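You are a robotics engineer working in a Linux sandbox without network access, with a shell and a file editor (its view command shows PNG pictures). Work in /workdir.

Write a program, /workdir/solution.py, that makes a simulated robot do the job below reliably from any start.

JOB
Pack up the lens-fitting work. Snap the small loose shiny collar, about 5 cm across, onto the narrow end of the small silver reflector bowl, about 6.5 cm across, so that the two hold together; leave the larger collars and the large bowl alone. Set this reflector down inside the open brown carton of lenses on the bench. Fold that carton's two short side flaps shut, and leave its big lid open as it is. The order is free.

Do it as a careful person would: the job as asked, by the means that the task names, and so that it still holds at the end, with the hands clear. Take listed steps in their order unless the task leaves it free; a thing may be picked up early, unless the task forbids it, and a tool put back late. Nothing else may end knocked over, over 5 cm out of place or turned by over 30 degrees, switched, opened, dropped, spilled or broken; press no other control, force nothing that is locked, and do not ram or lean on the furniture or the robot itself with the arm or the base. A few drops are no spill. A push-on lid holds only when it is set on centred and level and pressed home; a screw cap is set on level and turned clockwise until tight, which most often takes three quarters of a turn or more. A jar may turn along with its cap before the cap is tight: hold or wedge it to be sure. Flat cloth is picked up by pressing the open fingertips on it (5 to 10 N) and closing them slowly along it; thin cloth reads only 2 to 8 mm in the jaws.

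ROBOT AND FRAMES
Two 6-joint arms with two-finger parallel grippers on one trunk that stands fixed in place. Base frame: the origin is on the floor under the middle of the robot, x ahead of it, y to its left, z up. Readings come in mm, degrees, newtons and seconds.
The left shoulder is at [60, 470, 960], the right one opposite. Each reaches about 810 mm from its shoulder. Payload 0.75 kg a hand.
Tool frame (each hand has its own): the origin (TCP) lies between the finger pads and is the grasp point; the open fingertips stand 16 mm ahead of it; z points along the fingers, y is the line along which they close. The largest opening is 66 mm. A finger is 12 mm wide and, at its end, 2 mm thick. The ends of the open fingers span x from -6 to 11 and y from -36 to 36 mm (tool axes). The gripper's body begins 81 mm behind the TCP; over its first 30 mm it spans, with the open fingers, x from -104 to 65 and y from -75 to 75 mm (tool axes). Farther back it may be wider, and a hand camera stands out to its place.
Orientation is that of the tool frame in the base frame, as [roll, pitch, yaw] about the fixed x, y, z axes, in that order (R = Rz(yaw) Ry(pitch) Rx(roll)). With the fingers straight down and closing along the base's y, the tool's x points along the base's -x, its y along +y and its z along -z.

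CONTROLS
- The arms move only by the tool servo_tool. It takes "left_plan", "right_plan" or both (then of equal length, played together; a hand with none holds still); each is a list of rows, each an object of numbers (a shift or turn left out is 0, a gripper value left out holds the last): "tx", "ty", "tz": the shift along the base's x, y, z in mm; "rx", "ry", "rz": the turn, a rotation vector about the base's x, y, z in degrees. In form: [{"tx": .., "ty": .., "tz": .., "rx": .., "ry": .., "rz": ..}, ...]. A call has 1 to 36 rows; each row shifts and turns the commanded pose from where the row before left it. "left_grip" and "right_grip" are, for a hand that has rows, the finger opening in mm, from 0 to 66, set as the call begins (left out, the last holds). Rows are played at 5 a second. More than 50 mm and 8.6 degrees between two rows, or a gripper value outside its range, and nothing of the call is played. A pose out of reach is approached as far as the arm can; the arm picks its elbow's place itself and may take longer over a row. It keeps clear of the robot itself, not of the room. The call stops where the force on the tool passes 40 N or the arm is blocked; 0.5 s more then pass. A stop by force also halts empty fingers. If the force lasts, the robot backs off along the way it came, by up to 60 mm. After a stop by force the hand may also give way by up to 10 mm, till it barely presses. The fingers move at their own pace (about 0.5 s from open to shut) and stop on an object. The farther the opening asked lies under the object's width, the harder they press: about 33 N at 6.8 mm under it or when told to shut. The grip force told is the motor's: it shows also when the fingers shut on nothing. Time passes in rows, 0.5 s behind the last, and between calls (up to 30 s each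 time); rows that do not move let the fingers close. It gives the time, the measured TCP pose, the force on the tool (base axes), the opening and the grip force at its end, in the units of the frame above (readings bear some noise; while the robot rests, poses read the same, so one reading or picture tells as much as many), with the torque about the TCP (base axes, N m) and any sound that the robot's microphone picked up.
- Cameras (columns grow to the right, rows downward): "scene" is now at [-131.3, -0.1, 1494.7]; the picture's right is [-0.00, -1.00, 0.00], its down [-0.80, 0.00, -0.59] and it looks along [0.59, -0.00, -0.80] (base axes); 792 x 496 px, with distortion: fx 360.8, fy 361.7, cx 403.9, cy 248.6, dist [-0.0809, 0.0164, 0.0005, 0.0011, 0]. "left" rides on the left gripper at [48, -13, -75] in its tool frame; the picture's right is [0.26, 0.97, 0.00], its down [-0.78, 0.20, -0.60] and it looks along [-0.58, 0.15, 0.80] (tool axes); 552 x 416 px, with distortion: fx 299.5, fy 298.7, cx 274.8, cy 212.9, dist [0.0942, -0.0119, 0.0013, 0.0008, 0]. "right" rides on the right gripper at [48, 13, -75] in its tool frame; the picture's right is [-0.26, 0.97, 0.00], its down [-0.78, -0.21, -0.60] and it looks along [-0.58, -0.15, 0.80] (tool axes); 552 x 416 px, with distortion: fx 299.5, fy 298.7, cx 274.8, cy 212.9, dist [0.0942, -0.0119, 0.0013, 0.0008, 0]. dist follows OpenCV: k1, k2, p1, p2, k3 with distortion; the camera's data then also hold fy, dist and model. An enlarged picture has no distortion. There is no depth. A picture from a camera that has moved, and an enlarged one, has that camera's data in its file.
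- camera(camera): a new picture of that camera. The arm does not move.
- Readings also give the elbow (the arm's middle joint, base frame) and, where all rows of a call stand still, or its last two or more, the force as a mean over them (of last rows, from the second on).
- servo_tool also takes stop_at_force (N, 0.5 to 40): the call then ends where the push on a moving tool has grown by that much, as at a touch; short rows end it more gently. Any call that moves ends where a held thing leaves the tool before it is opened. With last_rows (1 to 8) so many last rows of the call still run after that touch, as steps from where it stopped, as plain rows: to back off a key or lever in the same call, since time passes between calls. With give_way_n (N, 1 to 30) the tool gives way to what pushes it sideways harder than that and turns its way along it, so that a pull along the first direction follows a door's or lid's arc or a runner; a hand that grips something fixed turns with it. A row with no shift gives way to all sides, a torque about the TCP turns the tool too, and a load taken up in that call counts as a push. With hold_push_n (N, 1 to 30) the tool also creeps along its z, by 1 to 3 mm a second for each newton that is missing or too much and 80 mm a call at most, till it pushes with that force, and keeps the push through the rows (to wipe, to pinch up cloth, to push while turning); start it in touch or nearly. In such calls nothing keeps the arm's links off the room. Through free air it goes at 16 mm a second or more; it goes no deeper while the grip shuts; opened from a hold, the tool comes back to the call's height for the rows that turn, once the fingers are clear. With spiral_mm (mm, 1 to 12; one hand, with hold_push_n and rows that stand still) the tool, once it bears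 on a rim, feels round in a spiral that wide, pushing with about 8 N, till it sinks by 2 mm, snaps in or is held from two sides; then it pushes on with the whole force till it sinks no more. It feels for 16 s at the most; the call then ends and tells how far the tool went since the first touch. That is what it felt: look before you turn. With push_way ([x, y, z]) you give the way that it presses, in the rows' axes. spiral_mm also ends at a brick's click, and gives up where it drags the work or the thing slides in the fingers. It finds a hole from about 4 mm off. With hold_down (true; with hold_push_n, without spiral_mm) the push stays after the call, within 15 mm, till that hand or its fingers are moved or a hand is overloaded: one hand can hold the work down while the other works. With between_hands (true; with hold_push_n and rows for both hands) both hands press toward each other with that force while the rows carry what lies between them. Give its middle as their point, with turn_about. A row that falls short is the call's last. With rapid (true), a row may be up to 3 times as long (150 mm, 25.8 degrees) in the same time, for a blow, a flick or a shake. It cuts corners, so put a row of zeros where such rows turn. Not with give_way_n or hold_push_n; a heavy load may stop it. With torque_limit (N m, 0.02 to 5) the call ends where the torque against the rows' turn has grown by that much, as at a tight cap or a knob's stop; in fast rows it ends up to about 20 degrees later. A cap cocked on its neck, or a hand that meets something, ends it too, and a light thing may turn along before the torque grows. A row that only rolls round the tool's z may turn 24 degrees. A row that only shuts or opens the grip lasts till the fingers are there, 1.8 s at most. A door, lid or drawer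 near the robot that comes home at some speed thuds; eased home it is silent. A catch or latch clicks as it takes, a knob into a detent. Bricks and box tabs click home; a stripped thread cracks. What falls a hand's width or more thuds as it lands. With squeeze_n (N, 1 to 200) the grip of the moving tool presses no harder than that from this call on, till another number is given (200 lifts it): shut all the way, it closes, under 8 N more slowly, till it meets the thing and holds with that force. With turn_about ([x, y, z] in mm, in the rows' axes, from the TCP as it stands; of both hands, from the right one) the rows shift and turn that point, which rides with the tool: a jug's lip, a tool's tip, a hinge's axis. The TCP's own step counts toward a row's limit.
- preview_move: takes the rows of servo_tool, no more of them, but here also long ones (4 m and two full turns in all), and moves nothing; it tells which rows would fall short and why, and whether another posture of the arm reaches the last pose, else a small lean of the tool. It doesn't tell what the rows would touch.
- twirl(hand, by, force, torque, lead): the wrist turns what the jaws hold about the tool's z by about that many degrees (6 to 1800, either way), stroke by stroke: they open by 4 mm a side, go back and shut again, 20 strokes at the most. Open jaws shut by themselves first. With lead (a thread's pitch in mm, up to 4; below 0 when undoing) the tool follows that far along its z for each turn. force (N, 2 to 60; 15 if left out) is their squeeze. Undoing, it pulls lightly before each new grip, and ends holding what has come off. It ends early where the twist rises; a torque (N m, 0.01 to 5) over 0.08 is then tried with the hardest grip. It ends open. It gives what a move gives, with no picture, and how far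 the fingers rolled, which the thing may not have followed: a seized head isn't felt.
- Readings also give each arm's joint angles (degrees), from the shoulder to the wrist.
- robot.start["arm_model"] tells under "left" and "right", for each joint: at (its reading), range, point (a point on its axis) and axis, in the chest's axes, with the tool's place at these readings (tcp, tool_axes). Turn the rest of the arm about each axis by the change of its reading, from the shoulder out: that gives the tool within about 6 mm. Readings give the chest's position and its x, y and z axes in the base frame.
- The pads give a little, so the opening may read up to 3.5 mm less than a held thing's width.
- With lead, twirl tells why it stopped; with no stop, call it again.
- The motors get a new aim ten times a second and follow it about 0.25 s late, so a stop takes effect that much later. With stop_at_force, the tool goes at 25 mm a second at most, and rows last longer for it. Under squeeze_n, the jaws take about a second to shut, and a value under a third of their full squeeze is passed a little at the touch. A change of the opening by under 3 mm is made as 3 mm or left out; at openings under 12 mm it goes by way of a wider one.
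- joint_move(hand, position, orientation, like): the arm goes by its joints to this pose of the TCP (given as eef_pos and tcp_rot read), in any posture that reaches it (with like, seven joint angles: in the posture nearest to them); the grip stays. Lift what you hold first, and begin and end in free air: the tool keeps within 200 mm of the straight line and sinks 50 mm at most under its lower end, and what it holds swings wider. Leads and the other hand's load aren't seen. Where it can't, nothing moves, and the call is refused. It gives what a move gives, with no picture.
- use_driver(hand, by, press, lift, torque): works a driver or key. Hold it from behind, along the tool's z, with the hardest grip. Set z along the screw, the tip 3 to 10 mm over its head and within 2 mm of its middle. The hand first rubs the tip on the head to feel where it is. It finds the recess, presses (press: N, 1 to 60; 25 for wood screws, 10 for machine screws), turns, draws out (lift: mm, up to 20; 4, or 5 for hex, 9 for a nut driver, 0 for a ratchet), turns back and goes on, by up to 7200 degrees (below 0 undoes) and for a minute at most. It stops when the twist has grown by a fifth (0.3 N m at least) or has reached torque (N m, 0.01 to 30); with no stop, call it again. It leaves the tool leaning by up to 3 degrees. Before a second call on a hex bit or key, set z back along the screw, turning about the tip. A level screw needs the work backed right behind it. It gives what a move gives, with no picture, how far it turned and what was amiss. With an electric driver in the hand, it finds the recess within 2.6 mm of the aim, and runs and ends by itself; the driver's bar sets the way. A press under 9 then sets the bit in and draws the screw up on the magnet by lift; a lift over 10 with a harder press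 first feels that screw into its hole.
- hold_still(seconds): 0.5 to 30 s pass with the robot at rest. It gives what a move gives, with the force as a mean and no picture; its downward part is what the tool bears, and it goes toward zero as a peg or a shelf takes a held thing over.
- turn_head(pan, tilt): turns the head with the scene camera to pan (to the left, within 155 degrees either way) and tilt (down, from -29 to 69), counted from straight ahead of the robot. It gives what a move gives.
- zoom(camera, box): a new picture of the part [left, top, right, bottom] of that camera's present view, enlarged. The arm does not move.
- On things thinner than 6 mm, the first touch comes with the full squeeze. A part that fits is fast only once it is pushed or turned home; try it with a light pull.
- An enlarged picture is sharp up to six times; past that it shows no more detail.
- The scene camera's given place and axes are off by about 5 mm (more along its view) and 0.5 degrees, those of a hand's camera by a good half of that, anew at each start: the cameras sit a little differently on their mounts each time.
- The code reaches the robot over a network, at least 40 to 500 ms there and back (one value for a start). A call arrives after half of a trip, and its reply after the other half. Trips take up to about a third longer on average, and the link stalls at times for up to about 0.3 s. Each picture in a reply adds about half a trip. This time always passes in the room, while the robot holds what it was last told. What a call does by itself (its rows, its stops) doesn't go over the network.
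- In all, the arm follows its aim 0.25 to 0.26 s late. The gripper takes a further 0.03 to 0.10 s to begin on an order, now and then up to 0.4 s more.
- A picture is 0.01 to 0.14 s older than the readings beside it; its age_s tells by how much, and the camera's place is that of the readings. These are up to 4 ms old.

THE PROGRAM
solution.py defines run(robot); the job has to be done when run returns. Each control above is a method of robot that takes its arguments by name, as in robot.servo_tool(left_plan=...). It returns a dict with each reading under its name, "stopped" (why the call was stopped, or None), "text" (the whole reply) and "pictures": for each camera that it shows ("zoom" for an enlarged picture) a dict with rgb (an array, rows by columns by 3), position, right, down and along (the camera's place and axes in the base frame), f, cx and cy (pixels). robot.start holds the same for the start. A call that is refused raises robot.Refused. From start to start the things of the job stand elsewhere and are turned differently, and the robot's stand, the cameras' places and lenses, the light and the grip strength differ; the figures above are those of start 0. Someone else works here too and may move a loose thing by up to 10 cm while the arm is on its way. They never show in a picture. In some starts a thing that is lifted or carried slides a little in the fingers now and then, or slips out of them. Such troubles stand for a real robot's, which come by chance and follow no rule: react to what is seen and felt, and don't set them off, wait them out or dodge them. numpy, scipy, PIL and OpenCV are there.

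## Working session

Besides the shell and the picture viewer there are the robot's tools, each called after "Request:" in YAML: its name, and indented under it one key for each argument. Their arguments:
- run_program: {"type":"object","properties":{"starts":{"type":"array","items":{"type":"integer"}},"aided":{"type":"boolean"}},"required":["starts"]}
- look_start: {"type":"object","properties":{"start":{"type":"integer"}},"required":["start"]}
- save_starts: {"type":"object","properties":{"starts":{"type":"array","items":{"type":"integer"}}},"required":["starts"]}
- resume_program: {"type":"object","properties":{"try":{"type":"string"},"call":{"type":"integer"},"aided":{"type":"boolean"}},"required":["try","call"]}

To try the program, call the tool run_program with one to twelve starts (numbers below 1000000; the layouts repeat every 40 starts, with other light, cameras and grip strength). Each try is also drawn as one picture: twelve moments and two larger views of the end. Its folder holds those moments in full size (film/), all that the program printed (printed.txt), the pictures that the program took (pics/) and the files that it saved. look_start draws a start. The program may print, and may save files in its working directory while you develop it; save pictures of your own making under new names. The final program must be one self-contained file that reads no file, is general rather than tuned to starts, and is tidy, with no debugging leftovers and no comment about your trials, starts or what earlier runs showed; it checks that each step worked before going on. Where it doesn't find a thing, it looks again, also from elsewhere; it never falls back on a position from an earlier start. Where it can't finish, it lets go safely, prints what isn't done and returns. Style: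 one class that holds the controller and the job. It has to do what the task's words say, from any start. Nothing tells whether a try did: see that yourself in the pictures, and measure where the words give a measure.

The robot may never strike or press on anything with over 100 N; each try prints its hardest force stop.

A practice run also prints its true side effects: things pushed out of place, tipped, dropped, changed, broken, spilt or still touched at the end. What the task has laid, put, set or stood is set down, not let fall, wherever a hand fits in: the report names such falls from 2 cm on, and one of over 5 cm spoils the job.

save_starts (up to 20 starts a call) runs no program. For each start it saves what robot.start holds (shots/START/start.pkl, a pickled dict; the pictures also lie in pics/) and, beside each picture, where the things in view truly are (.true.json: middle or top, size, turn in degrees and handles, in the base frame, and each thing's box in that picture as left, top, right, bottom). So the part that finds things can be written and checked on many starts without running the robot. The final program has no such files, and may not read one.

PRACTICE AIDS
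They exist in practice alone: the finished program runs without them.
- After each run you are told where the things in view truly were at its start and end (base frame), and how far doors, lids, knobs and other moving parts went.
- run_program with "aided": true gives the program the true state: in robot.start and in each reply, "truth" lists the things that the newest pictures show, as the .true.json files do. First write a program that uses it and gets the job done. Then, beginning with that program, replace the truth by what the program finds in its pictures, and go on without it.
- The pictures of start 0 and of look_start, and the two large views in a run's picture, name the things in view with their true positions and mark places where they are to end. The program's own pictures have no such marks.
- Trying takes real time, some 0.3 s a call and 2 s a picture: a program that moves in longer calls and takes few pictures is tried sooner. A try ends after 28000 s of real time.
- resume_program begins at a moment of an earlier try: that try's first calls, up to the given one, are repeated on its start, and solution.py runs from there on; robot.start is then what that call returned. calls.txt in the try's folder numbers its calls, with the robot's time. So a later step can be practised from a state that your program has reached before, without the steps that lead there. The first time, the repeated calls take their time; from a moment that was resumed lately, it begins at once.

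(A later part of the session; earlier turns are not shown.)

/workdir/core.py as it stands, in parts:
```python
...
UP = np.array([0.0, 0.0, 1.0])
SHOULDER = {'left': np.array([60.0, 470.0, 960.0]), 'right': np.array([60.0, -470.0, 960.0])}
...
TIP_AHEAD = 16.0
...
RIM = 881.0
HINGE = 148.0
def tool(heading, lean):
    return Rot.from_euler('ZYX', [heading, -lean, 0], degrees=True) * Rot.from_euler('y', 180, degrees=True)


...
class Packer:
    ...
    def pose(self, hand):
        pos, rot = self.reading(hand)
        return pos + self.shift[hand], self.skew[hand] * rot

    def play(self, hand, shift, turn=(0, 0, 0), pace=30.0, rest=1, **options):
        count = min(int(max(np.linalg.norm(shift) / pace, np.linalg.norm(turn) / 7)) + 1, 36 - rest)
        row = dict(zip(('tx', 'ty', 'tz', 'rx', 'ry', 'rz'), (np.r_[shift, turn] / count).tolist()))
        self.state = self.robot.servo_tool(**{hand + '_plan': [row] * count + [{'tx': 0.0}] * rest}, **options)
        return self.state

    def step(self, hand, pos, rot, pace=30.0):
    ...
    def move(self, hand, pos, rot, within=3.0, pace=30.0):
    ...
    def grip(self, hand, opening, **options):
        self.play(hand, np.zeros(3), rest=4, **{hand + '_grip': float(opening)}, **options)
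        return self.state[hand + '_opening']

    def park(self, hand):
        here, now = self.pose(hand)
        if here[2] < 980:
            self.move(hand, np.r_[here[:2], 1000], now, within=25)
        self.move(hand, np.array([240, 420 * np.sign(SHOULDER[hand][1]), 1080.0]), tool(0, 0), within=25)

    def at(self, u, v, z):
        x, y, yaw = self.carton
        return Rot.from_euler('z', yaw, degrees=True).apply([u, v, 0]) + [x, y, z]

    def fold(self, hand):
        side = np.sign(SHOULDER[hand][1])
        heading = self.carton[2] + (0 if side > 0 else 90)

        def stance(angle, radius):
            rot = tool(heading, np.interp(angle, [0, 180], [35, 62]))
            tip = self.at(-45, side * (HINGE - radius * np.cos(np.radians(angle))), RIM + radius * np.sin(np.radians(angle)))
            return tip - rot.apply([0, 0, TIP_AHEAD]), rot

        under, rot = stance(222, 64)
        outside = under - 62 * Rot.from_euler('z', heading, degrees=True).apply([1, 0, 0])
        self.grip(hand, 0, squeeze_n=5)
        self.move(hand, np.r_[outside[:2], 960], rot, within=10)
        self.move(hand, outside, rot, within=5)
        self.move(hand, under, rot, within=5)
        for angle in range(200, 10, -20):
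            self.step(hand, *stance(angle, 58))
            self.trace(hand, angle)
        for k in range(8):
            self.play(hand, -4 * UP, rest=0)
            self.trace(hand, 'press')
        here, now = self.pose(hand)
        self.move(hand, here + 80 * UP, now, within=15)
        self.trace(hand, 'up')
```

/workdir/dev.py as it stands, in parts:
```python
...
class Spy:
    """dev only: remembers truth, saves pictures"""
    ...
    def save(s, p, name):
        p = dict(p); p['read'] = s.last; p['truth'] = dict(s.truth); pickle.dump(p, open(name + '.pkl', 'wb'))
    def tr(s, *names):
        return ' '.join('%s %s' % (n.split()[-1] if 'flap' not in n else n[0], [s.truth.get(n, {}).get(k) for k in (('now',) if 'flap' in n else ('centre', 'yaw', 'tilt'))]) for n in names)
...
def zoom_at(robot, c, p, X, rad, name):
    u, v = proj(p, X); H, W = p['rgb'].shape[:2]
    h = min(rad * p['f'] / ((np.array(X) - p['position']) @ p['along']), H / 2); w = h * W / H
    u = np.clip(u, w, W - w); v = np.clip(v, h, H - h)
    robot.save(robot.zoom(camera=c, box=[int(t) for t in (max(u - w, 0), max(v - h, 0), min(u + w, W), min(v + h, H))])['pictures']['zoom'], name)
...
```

View /workdir/runs/013_start2/film.png

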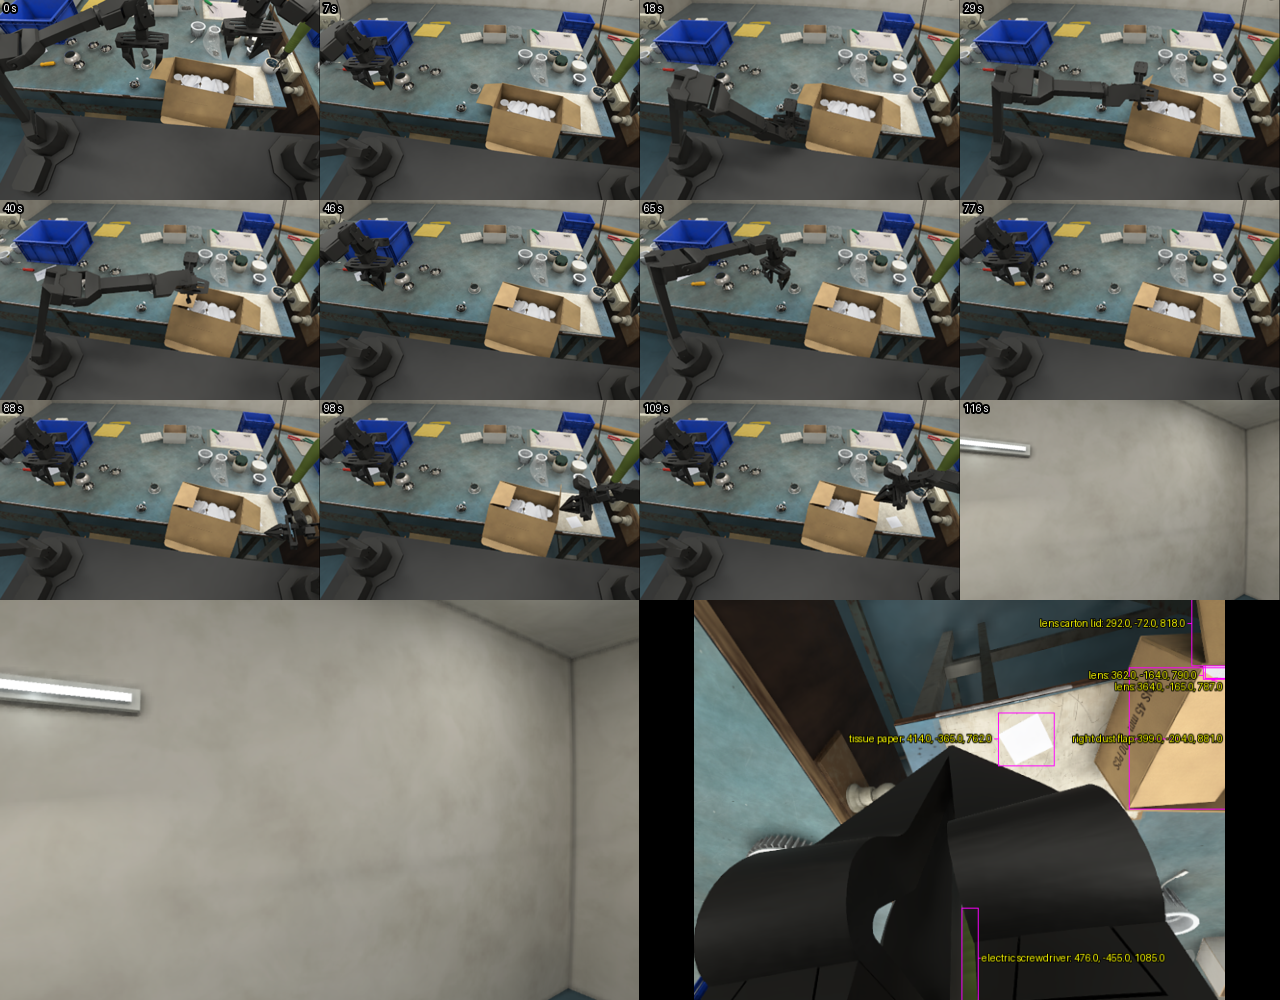

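```bash
cd /workdir && python3 - <<'E'
import pickle,cv2,numpy as np
ims=[]
for n in ('carton0','carton1','carton2','bench','bhead','chead'):
    p=pickle.load(open(f'runs/013_start2/{n}.pkl','rb')); t=p['truth']
    print(n,t['lens carton lid']['centre'],t['lens carton lid']['pivot'],t['left dust flap']['pivot'],t['right dust flap']['pivot'],p['f'])
    ims.append(cv2.resize(p['rgb'][...,::-1],(792,498)))
cv2.imwrite('v/a.png',cv2.resize(np.vstack([np.hstack(ims[:2]),np.hstack(ims[2:4]),np.hstack(ims[4:])]),None,fx=.9,fy=.9,interpolation=cv2.INTER_AREA))
E
```

```text
carton0 [280.0, -94.0, 819.0] [355.0, 44.0, 882.0] [358.0, 44.0, 879.0] [306.0, -250.0, 882.0] 999.7
carton1 [285.0, -88.0, 818.0] [365.0, 47.0, 882.0] [369.0, 47.0, 879.0] [304.0, -245.0, 882.0] 999.7
carton2 [292.0, -72.0, 818.0] [372.0, 64.0, 882.0] [375.0, 63.0, 879.0] [311.0, -229.0, 882.0] 999.7
bench [285.0, -88.0, 818.0] [365.0, 47.0, 882.0] [369.0, 47.0, 879.0] [304.0, -245.0, 882.0] 1216.5
bhead [285.0, -88.0, 818.0] [365.0, 47.0, 882.0] [369.0, 47.0, 879.0] [304.0, -245.0, 882.0] 5529.1
chead [285.0, -88.0, 818.0] [365.0, 47.0, 882.0] [369.0, 47.0, 879.0] [304.0, -245.0, 882.0] 5017.9
```

View /workdir/v/a.png

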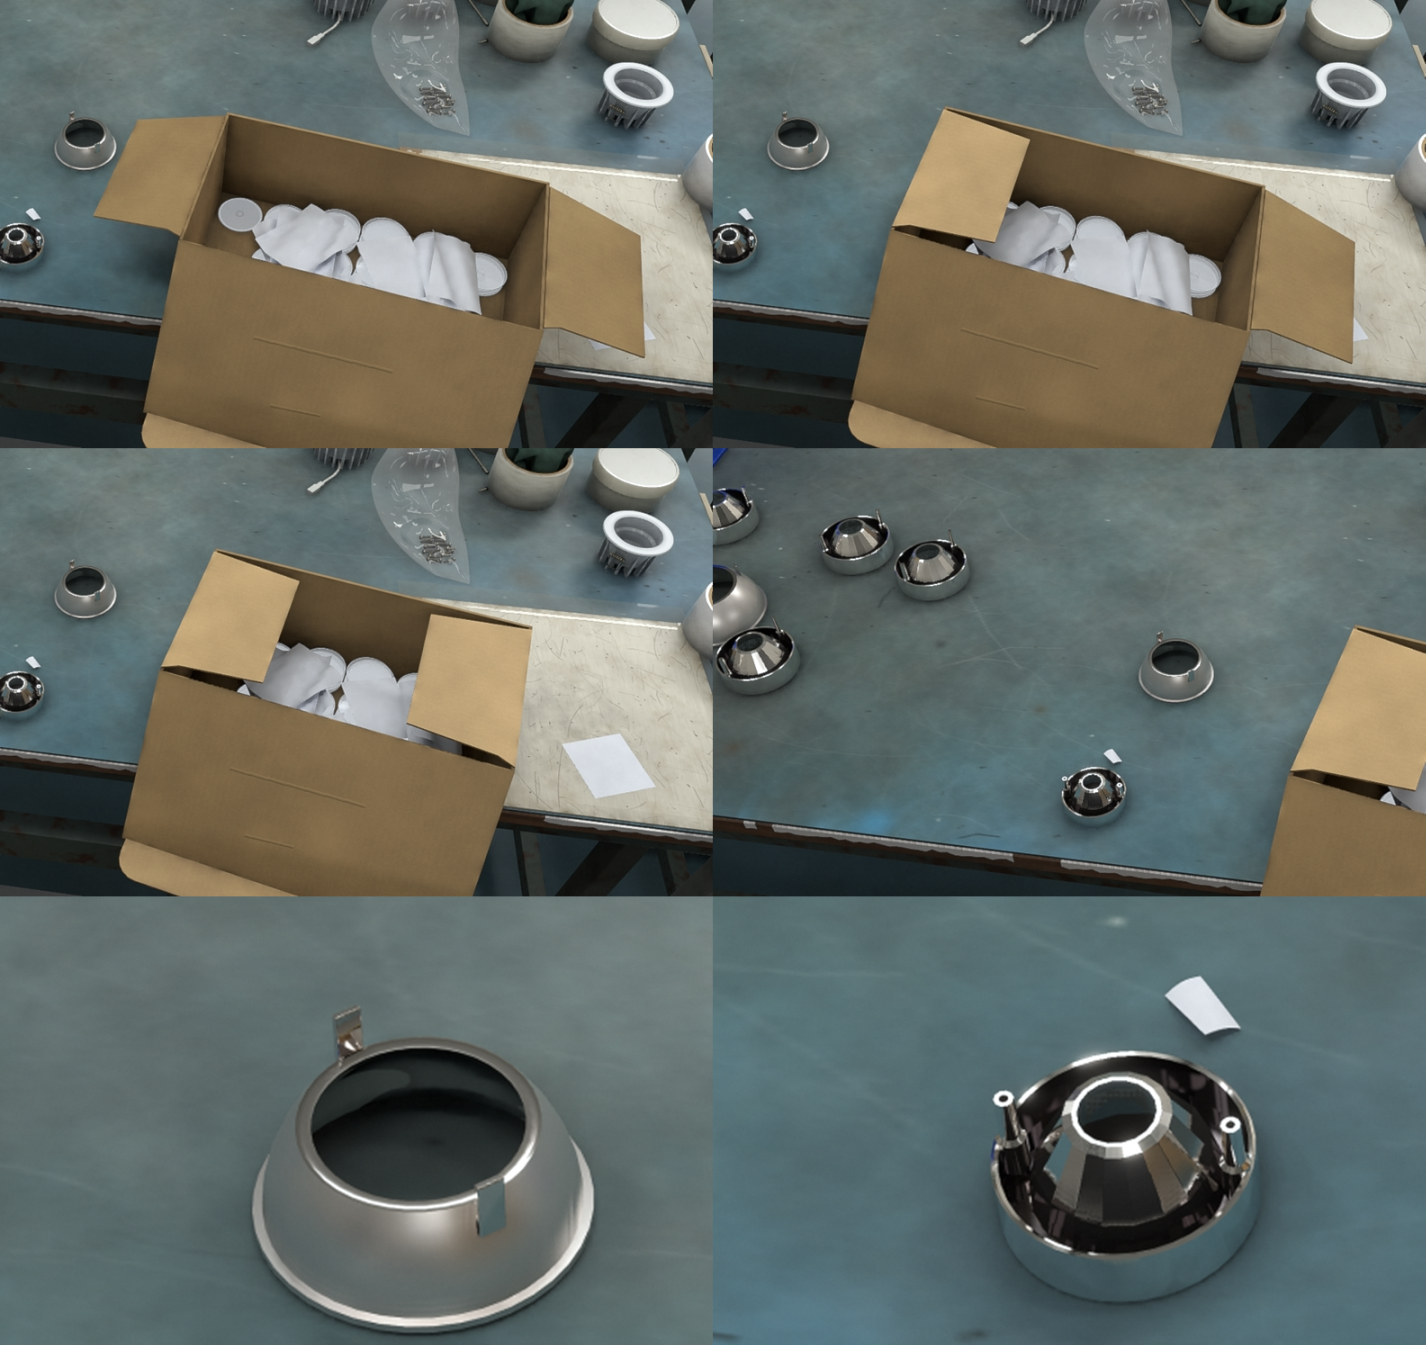

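```bash
cd /workdir && python3 - <<'E'
s=open('core.py').read()
a=s.index('    def fold(self, hand):')
s=s[:a]+'''    def fold(self, hand):
        side = np.sign(SHOULDER[hand][1])
        heading = self.carton[2] + (0 if side > 0 else 90)

        def stance(angle, radius):
            rot = tool(heading, np.interp(angle, [0, 180], [40, 78]))
            tip = self.at(-40, side * (HINGE - radius * np.cos(np.radians(angle))), RIM + radius * np.sin(np.radians(angle)))
            return tip - rot.apply([0, 0, TIP_AHEAD]), rot

        under, rot = stance(222, 75)
        outside = under - 62 * Rot.from_euler('z', heading, degrees=True).apply([1, 0, 0])
        self.grip(hand, 0, squeeze_n=5)
        self.move(hand, np.r_[outside[:2], 960], rot, within=10)
        self.move(hand, outside, rot, within=5)
        self.trace(hand, 'out')
        self.move(hand, under, rot, within=5)
        self.trace(hand, 'under')
        for angle in range(200, 10, -20):
            self.step(hand, *stance(angle, 64))
            self.trace(hand, angle)
        for k in range(12):
            z = self.pose(hand)[0][2]
            self.play(hand, -3 * UP, pace=1.1, rest=0)
            if k > 1 and z - self.pose(hand)[0][2] < 1: break
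        self.trace(hand, 'press')
        here, now = self.pose(hand)
        self.move(hand, here + 80 * UP, now, within=15)
        self.trace(hand, 'up')
'''
open('core.py','w').write(s)
E
cat > exp10.py <<'E'
def run(robot):
    robot = Spy(robot); P = Packer(robot)
    def trace(hand, tag):
        robot.camera(camera='scene')
        print(hand[0], tag, P.pose(hand)[0].round().astype(int), 'q6', int(P.state[hand + '_joint angles'][5]), robot.tr(hand + ' dust flap'), *map(int, robot.truth['lens carton lid']['pivot'][:2]), *map(int, robot.truth['lens carton lid']['centre'][:2]))
    P.trace = trace
    P.park('left'); P.park('right')
    P.state = robot.turn_head(pan=8, tilt=50)
    sp = robot.camera(camera='scene')['pictures']['scene']; robot.save(sp, 'scene0')
    O = np.array(robot.truth['lens carton lid']['centre']) + [132, -24, 0]; P.carton = (O[0], O[1], -10)
    zoom_at(robot, 'scene', sp, P.at(0, 0, 850), 200, 'carton0')
    P.fold('left'); P.park('left')
    P.fold('right'); P.park('right')
    robot.turn_head(pan=150, tilt=0)
E
cat core.py dev.py exp10.py > solution.py
```

```text
(no output)
```

Request:
run_program:
  starts: [0]
  aided: true

```text
start 0: the program ran to its end; ended at 96 s after 81 calls; force stops 0; side effects: none; picture: runs/014_start0/film.png
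truly, at the start (base frame, mm): reflector bowl middle [622.0, 203.0, 776.0], turned 97.0 degrees; lens carton top [462.0, -68.0, 764.0], turned -90.0 degrees; right dust flap middle [428.0, -255.0, 870.0], turned to 196.1 degrees (shut 0.0, open 190.0); left dust flap middle [495.0, 121.0, 869.0], turned to 193.4 degrees (shut 0.0, open 190.0); lens carton lid middle [330.0, -44.0, 819.0], turned to 232.2 degrees (shut 0.0, open 190.0); lens middle [405.0, -134.0, 790.0], turned -83.0 degrees; lens middle [407.0, -134.0, 787.0], turned -76.0 degrees; lens middle [407.0, -135.0, 784.0], turned -87.0 degrees; lens middle [389.0, -179.0, 779.0], turned -59.0 degrees; lens middle [405.0, -134.0, 781.0], turned -23.0 degrees; lens middle [406.0, -135.0, 778.0], turned -66.0 degrees; lens middle [415.0, -85.0, 787.0], turned -73.0 degrees; lens middle [406.0, -133.0, 775.0], turned -82.0 degrees; lens middle [415.0, -87.0, 784.0], turned -78.0 degrees; lens middle [416.0, -85.0, 781.0], turned -77.0 degrees; lens middle [415.0, -86.0, 778.0], turned -4.0 degrees
truly, at the end (base frame, mm): reflector bowl middle [622.0, 203.0, 776.0], turned 97.0 degrees; right dust flap middle [443.0, -172.0, 882.0], turned to -0.0 degrees (shut 0.0, open 190.0); left dust flap middle [480.0, 38.0, 880.0], turned to -0.0 degrees (shut 0.0, open 190.0); tissue paper middle [463.0, -315.0, 762.0], its own corners [[424.0, -296.0, 762.0], [445.0, -355.0, 762.0], [503.0, -333.0, 762.0], [482.0, -275.0, 762.0]], 100% lying open; reflector collar middle [460.0, 260.0, 774.0], turned -90.0 degrees
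truly, parts that move: right dust flap turns from 0 (shut) to 190 (open) degrees: 196.1 at the start, -0 to 196.7 on the way, -0 at the end; left dust flap turns from 0 (shut) to 190 (open) degrees: 193.4 at the start, -0 to 193.4 on the way, -0 at the end; lens carton lid turns from 0 (shut) to 190 (open) degrees: 232.2 at the start, 232.2 to 233.7 on the way, 233.7 at the end; right direction switch slides from 0 (shut) to 10 (open) mm: -0 at the start, -0 to -0 on the way, -0 at the end; right torque collar turns from 0 (shut) to 200 (open) degrees: 60 at the start, 60 to 60 on the way, 60 at the end; right driver bit turns from 0 (shut) to 360 (open) degrees: -0 at the start, -0 to -0 on the way, -0 at the end
l out [379 155 836] q6 69 l [193.4] 405 94 330 -44
l under [441 143 834] q6 64 l [193.4] 405 94 330 -44
l 200 [444 145 861] q6 61 l [176.3] 405 94 330 -44
l 180 [444 150 884] q6 59 l [157.3] 405 94 330 -44
l 160 [445 146 908] q6 52 l [136.2] 405 94 330 -44
l 140 [445 134 930] q6 46 l [117.8] 405 94 330 -44
l 120 [443 115 946] q6 43 l [101.3] 405 94 330 -44
l 100 [438  95 956] q6 41 l [89.8] 405 95 331 -44
l 80 [434  73 957] q6 41 l [72.6] 405 95 331 -44
l 60 [432  54 949] q6 43 l [56.1] 405 95 331 -44
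l 40 [428  38 934] q6 45 l [35.5] 405 95 331 -44
l 20 [425  26 915] q6 45 l [12.2] 405 95 331 -44
  #38 heard thud
l press [428  22 902] q6 44 l [-0.0] 405 95 331 -44
l up [427  24 971] q6 51 l [-0.0] 405 95 331 -44
r out [ 373 -338  831] q6 79 r [196.7] 405 95 331 -44
r under [ 386 -278  830] q6 76 r [196.7] 405 95 331 -44
r 200 [ 387 -279  864] q6 75 r [183.5] 405 95 331 -44
r 180 [ 385 -286  884] q6 75 r [174.4] 405 95 331 -44
r 160 [ 384 -283  909] q6 71 r [158.7] 405 95 331 -44
r 140 [ 384 -271  926] q6 66 r [144.2] 405 95 331 -44
r 120 [ 389 -252  943] q6 60 r [123.4] 405 95 331 -44
r 100 [ 394 -232  952] q6 55 r [101.4] 405 95 331 -44
r 80 [ 399 -208  955] q6 49 r [78.3] 405 95 331 -44
r 60 [ 402 -187  946] q6 45 r [56.3] 405 95 331 -44
r 40 [ 405 -171  933] q6 42 r [34.4] 405 95 331 -44
r 20 [ 408 -158  914] q6 38 r [10.6] 405 95 331 -44
r press [ 412 -155  904] q6 37 r [-0.0] 405 95 331 -44
r up [ 413 -154  975] q6 45 r [-0.0] 405 95 331 -44
```

```bash
cd /workdir
python3 - <<'E'
import pickle,cv2,numpy as np
ims=[]
for n in ('b0','b1','b2','c0','c1','c2'):
    p=pickle.load(open(f'runs/013_start2/{n}.pkl','rb'))
    ims.append(p['rgb'][...,::-1])
cv2.imwrite('v/a.png',np.vstack([np.hstack(ims[:3]),np.hstack(ims[3:])]))
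E
```

```text
(no output)
```

View /workdir/v/a.png

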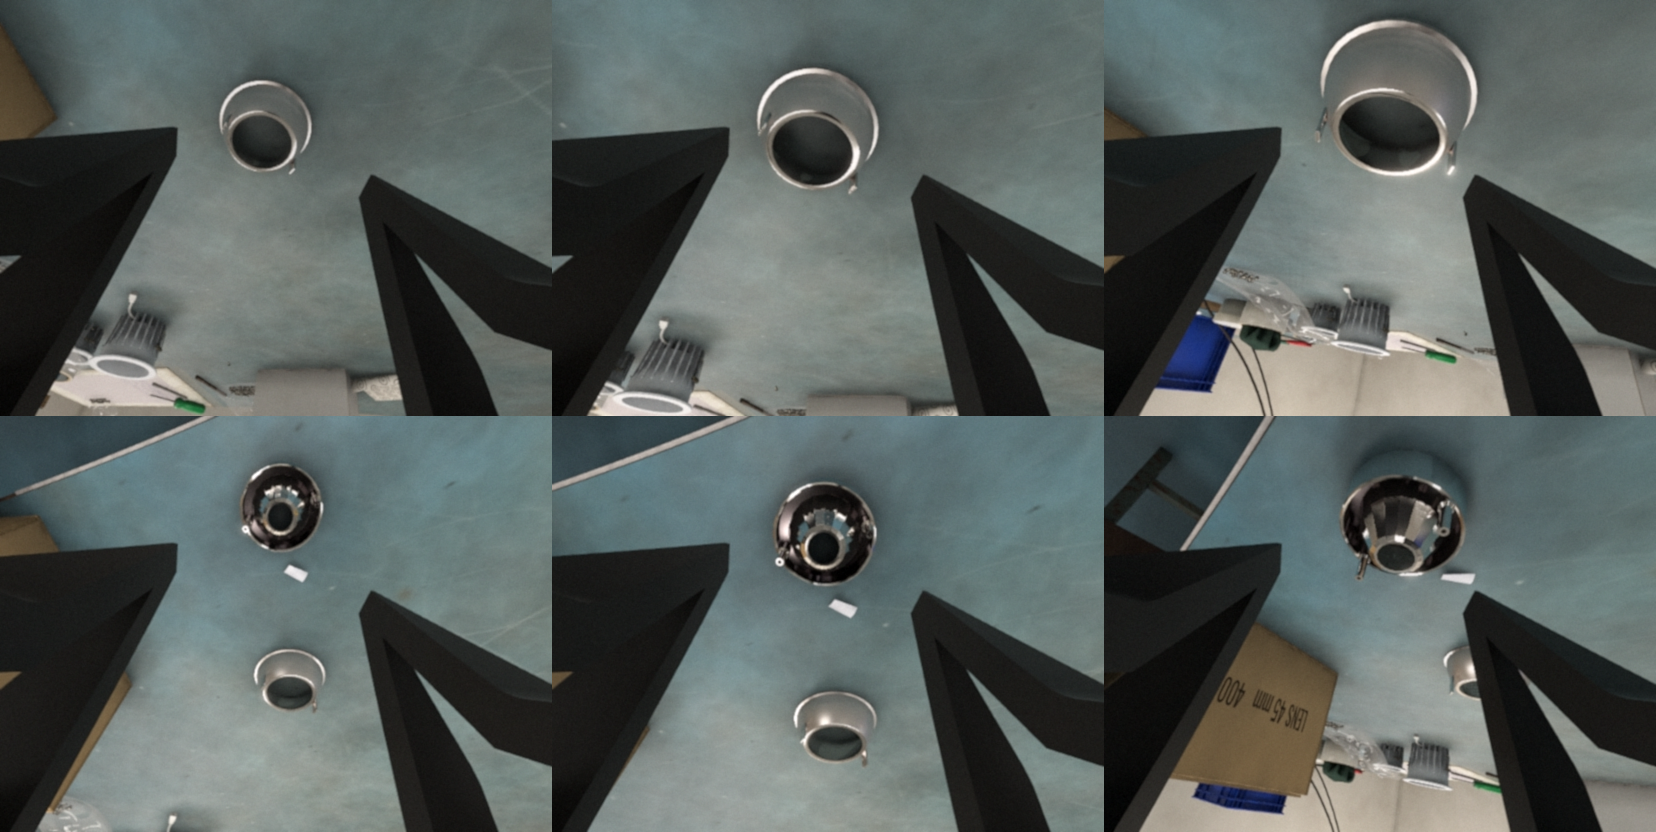

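```bash
cd /workdir && cat > geo2.py <<'E'
import pickle,numpy as np,cv2
from scipy.ndimage import map_coordinates,gaussian_filter
from scipy.optimize import least_squares
np.set_printoptions(precision=2,suppress=True,linewidth=160)
def proj(p,X):
    d=X-p['position'];z=d@p['along'];return np.stack([p['cx']+p['f']*(d@p['right'])/z,p['cy']+p['f']*(d@p['down'])/z],-1)
def back(p,uv,z):
    uv=np.array(uv,float);d=p['along']+((uv[...,0,None]-p['cx'])*p['right']+(uv[...,1,None]-p['cy'])*p['down'])/p['f']
    return p['position']+d*((z-p['position'][2])/d[...,2:])
# rectify: orthographic-like top view at the plane z, so rings are circles; centre shift along view azimuth gives height
out=[]
for n,nm in(('bhead','reflector bowl'),('chead','reflector collar')):
    p=pickle.load(open(f'runs/013_start2/{n}.pkl','rb'))
    C=back(p,[420,285] if n=='bhead' else [460,255],772);d=C-p['position'];a=d[:2]/np.linalg.norm(d[:2]);cot=np.hypot(*d[:2])/-d[2]
    s=(np.arange(900)-450)/9
    X=C+np.r_[a,0]*(-s[:,None,None])+np.r_[a[1],-a[0],0]*s[None,:,None]
    q=proj(p,X).astype(np.float32);im=cv2.remap(np.ascontiguousarray(p['rgb'][...,::-1]),q[...,0],q[...,1],cv2.INTER_CUBIC)
    for k in range(0,900,45): cv2.line(im,(k,0),(k,8),(0,255,255));cv2.line(im,(0,k),(8,k),(0,255,255))
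    print(n,'cot',cot,'dist',np.linalg.norm(d),C,p['truth'][nm]);out.append(im)
cv2.imwrite('v/a.png',np.hstack(out))
E
python3 geo2.py
```

```text
bhead cot 0.9708444474762866 dist 1013.8137183455183 [560.44 166.04 772.  ] {'name': 'reflector bowl', 'centre': [563.0, 169.0, 776.0], 'size': [69.0, 66.0, 33.0], 'yaw': -139.0, 'tilt': 0, 'foot_top_z': [760.0, 793.0]}
chead cot 0.7885179938063475 dist 926.3320126473695 [412.65 201.01 772.  ] {'name': 'reflector collar', 'centre': [410.0, 210.0, 774.0], 'size': [53.0, 53.0, 28.0], 'yaw': -90.0, 'tilt': 0, 'foot_top_z': [760.0, 788.0]}
```

View /workdir/v/a.png

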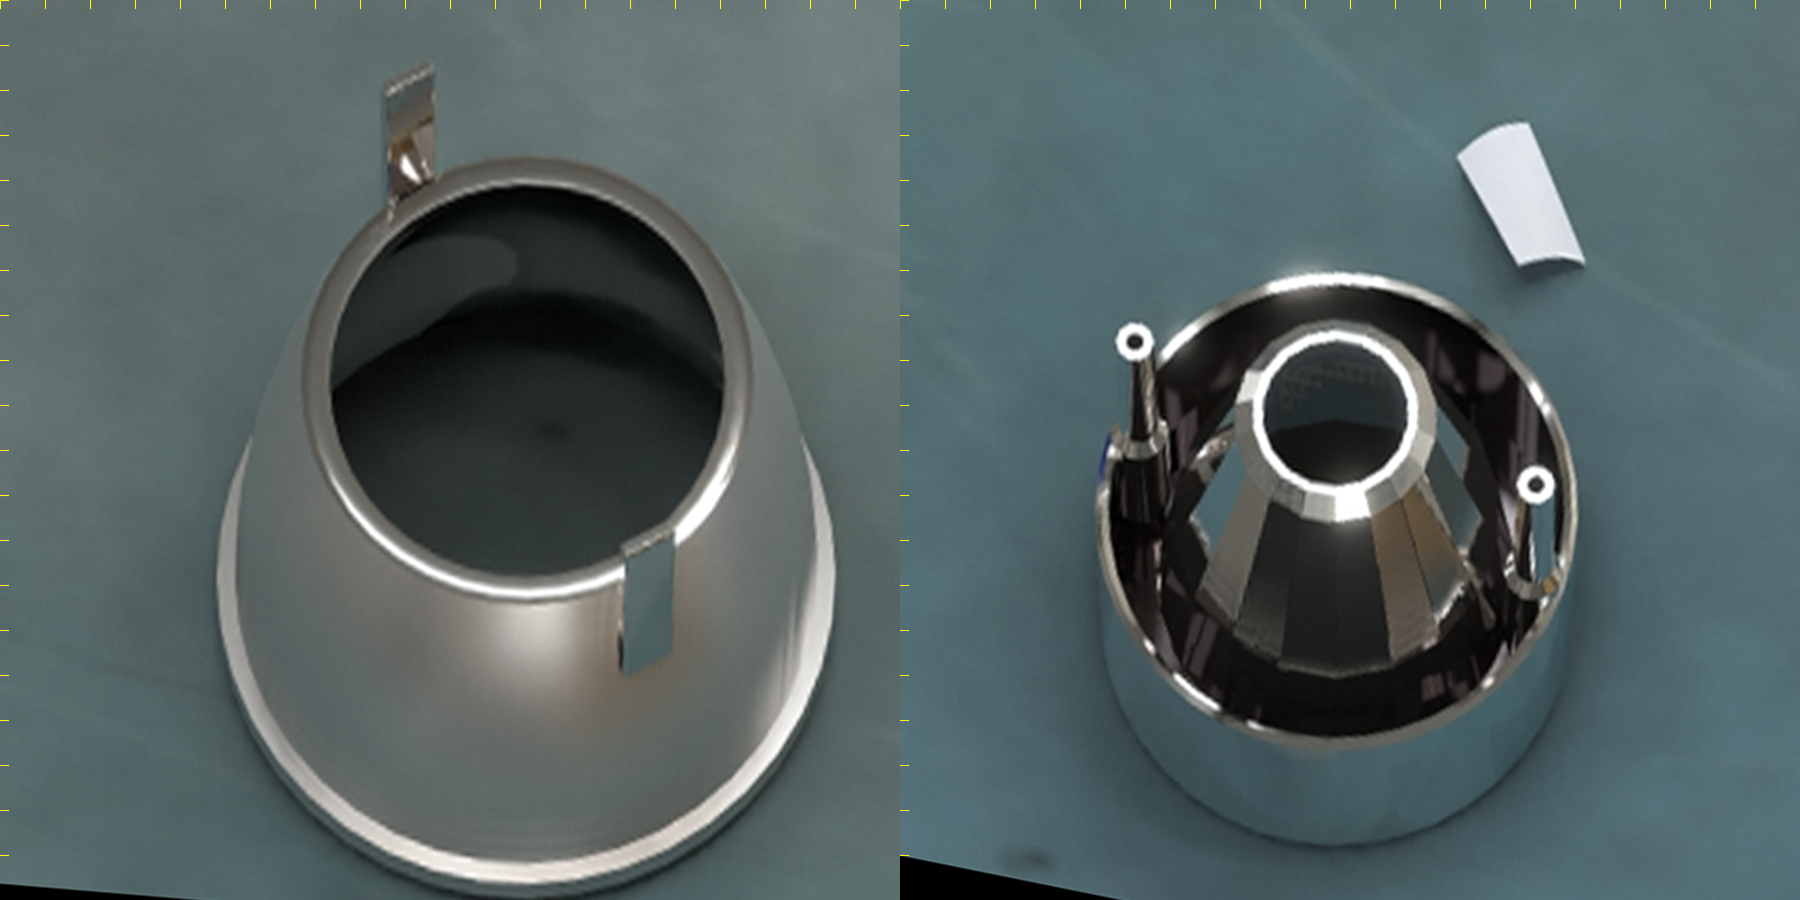

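```bash
cd /workdir
cat > tips.py <<'E'
import pickle,numpy as np,cv2
from scipy.spatial.transform import Rotation as Rot
np.set_printoptions(precision=2,suppress=True,linewidth=160)
ims=[]
for h in('left','right'):
    C=[];M=[]
    for s in range(40):
        S=pickle.load(open(f'shots/{s}/start.pkl','rb'));p=S['pictures'][h]
        R=Rot.from_euler('xyz',S[h+'_tcp_rot'],degrees=True).inv()
        M.append(np.r_[R.apply(p['position']-S[h+'_eef_pos']),R.apply(p['right']),R.apply(p['down']),R.apply(p['along']),p['f'],p['cx'],p['cy'],S[h+'_opening']])
        K=np.array([[p['f'],0,p['cx']],[0,p['fy'],p['cy']],[0,0,1]]);K2=np.array([[600,0,550],[0,600,426],[0,0,1.]])
        m=cv2.initUndistortRectifyMap(K,p['dist'],None,K2,(1104,832),cv2.CV_32FC1)
        C.append(cv2.remap(np.ascontiguousarray(p['rgb'][...,::-1]),*m,cv2.INTER_CUBIC))
    M=np.array(M);print(h,M.mean(0),'\n',M.std(0))
    C=np.array(C)[:,180:520,200:900].astype(float)
    ims.append(np.hstack([(C.mean(3)<45).mean(0)[...,None].repeat(3,2)*-255+255,np.clip(C[0]*1.6,0,255)]))
cv2.imwrite('v/a.png',np.vstack(ims))
E
python3 tips.py
```

```text
left [ 48.24 -12.66 -74.74   0.26   0.97   0.    -0.78   0.21  -0.6   -0.58   0.15   0.8  299.5  274.8  212.9   65.98] 
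 [0.55 0.35 0.37 0.   0.   0.   0.   0.   0.   0.   0.   0.   0.   0.   0.   0.07]
right [ 48.34  12.68 -74.78  -0.26   0.97  -0.    -0.78  -0.21  -0.6   -0.58  -0.15   0.8  299.5  274.8  212.9   65.98] 
 [0.52 0.51 0.14 0.   0.   0.   0.   0.   0.   0.   0.   0.   0.   0.   0.   0.07][ WARN:0@4.502] global loadsave.cpp:1063 imwrite_ Unsupported depth image for selected encoder is fallbacked to CV_8U.
```

View /workdir/v/a.png

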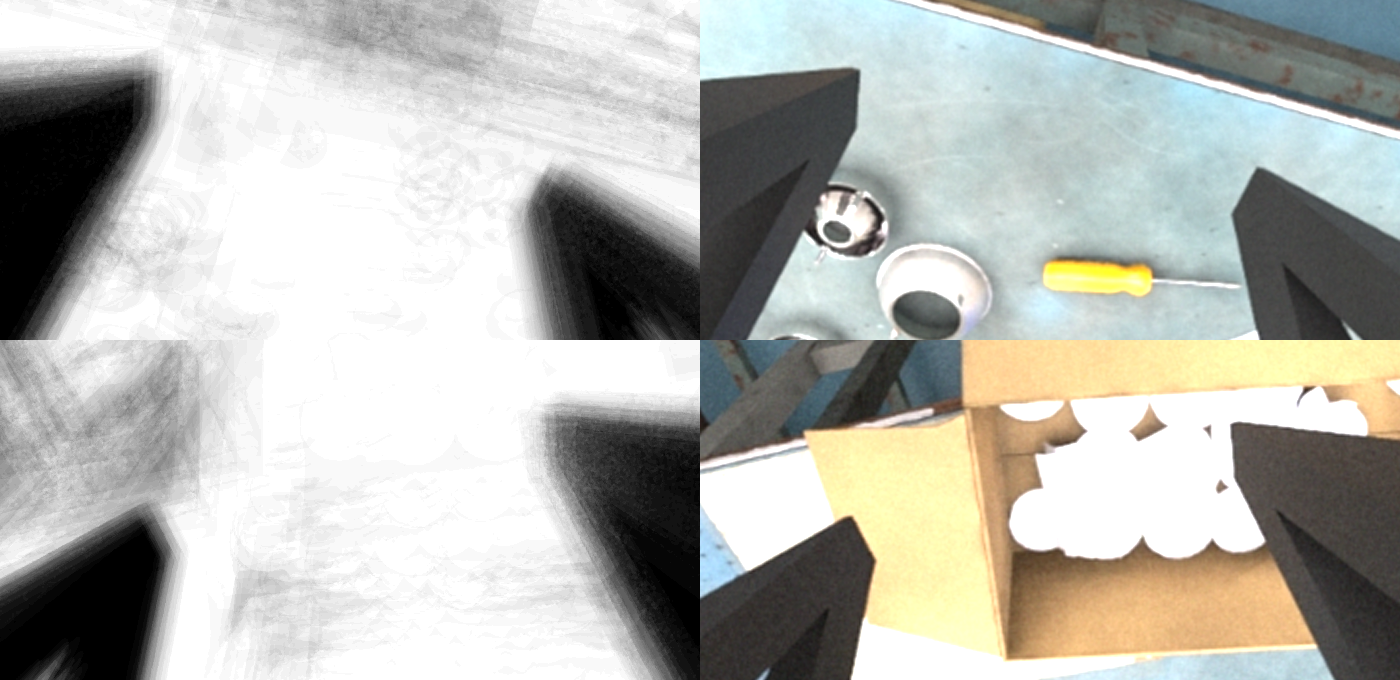

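```bash
cd /workdir && cat > tips2.py <<'E'
import pickle,numpy as np,cv2
from scipy.spatial.transform import Rotation as Rot
from scipy.ndimage import map_coordinates,gaussian_filter
np.set_printoptions(precision=2,suppress=True,linewidth=160)
# rough polylines (in 2x undistorted px, left camera): back-top, tip top, tip bottom, back-low
PL=[np.array([[290,252],[352,247],[351,304],[322,358]],float),np.array([[800,378],[755,348],[732,392],[738,450]],float)]
def line(g,a,b,w,sgn):
    t=np.linspace(.2,.8,15)[:,None];P=a+(b-a)*t;n=np.array([b[1]-a[1],a[0]-b[0]]);n=sgn*n/np.linalg.norm(n)
    s=np.arange(-w,w,.25);Q=P[:,None]+s[None,:,None]*n
    d=np.gradient(map_coordinates(g,[Q[...,1],Q[...,0]],order=1),axis=1);E=Q[np.arange(15),d.argmax(1)]
    l=cv2.fitLine(E.astype(np.float32),cv2.DIST_HUBER,0,.01,.01).ravel();return l,np.abs((E-l[2:])@[l[1],-l[0]]).mean()
def meet(l,m): t=np.linalg.solve(np.c_[l[:2],-m[:2]],m[2:]-l[2:]);return l[2:]+t[0]*l[:2]
for h in('left','right'):
    out=[[],[]];cam=[]
    for s in range(40):
        S=pickle.load(open(f'shots/{s}/start.pkl','rb'));p=S['pictures'][h]
        R=Rot.from_euler('xyz',S[h+'_tcp_rot'],degrees=True).inv();cam.append([R.apply(p['position']-S[h+'_eef_pos']),R.apply(p['right']),R.apply(p['down']),R.apply(p['along'])])
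        K=np.array([[p['f'],0,p['cx']],[0,p['fy'],p['cy']],[0,0,1]]);K2=np.array([[600,0,550],[0,600,426],[0,0,1.]])
        g=cv2.remap(p['rgb'].astype(np.float32).mean(2),*cv2.initUndistortRectifyMap(K,p['dist'],None,K2,(1101,832),cv2.CV_32FC1),cv2.INTER_CUBIC)
        if h=='right': g=g[:,::-1]
        g=gaussian_filter(np.minimum(g,110),1.5)
        for k,sg in((0,1),(1,-1)):
            P=PL[k].copy()
            try:
                for w in(28,14,6):
                    L=[line(g,P[i],P[i+1],w,sg) for i in range(3)];a=meet(L[0][0],L[1][0]);b=meet(L[1][0],L[2][0])
                    if w>10: P=PL[k]+((a-PL[k][1])+(b-PL[k][2]))/2
                    else: P=np.array([a+L[0][0][:2]*np.sign(L[0][0][:2]@(P[0]-P[1]))*55,a,b,b+L[2][0][:2]*np.sign(L[2][0][:2]@(P[3]-P[2]))*55])
                if max(l[1] for l in L)<.6 and abs(np.linalg.norm(a-b)-(57,50)[k])<7: out[k].append(P)
            except Exception as e: pass
    c=np.mean(cam,0)
    for k in(0,1):
        P=np.mean(out[k],0);print(h,k,len(out[k]),'sd',np.std(out[k],0)[1])
        if h=='right': P[:,0]=1100-P[:,0]
        y=(-33,33)[k]*(1 if h=='left' else -1);d=c[3]+((P[:,:1]-550)*c[1]+(P[:,1:]-426)*c[2])/600
        print('  on y-plane',(c[0]+d*((y-c[0][1])/d[:,1:2])).tolist().__repr__()[:0],*(c[0]+d*((y-c[0][1])/d[:,1:2])))
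        print('  on z=16,16,16,6',*(c[0]+d*((np.array([[6],[16],[16],[6]])-c[0][2])/d[:,2:])))
E
python3 tips2.py
```

```text
left 0 27 sd [11.75  9.29]
  on y-plane  [ 18.13 -33.   -10.16] [  9.   -33.    15.61] [ -1.62 -33.    16.11] [ -2.88 -33.     2.26]
  on z=16,16,16,6 [ 10.6  -38.09   6.  ] [  8.83 -33.09  16.  ] [ -1.56 -32.98  16.  ] [ -5.36 -33.99   6.  ]
left 1 26 sd [9.02 8.61]
  on y-plane  [12.78 33.   -0.48] [ 7.36 33.   16.95] [-2.95 33.   17.04] [-5.57 33.    4.39]
  on z=16,16,16,6 [ 9.69 36.98  6.  ] [ 7.78 32.53 16.  ] [-2.37 32.48 16.  ] [-6.66 33.93  6.  ]
right 0 35 sd [10.92  9.69]
  on y-plane  [17.68 33.   -8.92] [ 8.07 33.   18.11] [-2.67 33.   18.38] [-3.73 33.    3.83]
  on z=16,16,16,6 [10.74 37.61  6.  ] [ 8.98 32.54 16.  ] [-1.36 32.48 16.  ] [-5.16 33.56  6.  ]
right 1 27 sd [9.16 8.11]
  on y-plane  [ 14.05 -33.    -1.69] [  9.01 -33.    15.11] [ -0.92 -33.    15.04] [ -3.5 -33.    2.7]
  on z=16,16,16,6 [ 10.44 -37.81   6.  ] [  8.62 -33.45  16.  ] [ -1.44 -33.49  16.  ] [ -5.71 -34.95   6.  ]
```

```bash
cd /workdir
python3 - <<'E'
import pickle,numpy as np,cv2
from scipy.spatial.transform import Rotation as Rot
def proj(p,X):
    d=X-p['position'];z=d@p['along'];return np.stack([p['cx']+p['f']*(d@p['right'])/z,p['cy']+p['f']*(d@p['down'])/z],-1)
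out=[]
for f,O,yaw in(('runs/013_start2/carton2.pkl',(422,-101),-12.2),('runs/014_start0/carton0.pkl',(462,-68),-10)):
    p=pickle.load(open(f,'rb'))
    v,u=np.meshgrid(260-np.arange(1560)/3,110-np.arange(720)/3)
    X=Rot.from_euler('z',yaw,degrees=True).apply(np.stack([u,v,0*u],-1).reshape(-1,3)).reshape(720,1560,3)+[*O,881.5]
    q=proj(p,X).astype(np.float32);im=cv2.remap(np.ascontiguousarray(p['rgb'][...,::-1]),q[...,0],q[...,1],cv2.INTER_CUBIC)
    for a in(-150,0,150): cv2.line(im,(780-3*a,0),(780-3*a,720),(0,255,0))
    for a in(-84,84): cv2.line(im,(0,330-3*a),(1560,330-3*a),(0,255,0))
    out.append(im)
cv2.imwrite('v/a.png',np.vstack(out))
E
```

```text
(no output)
```

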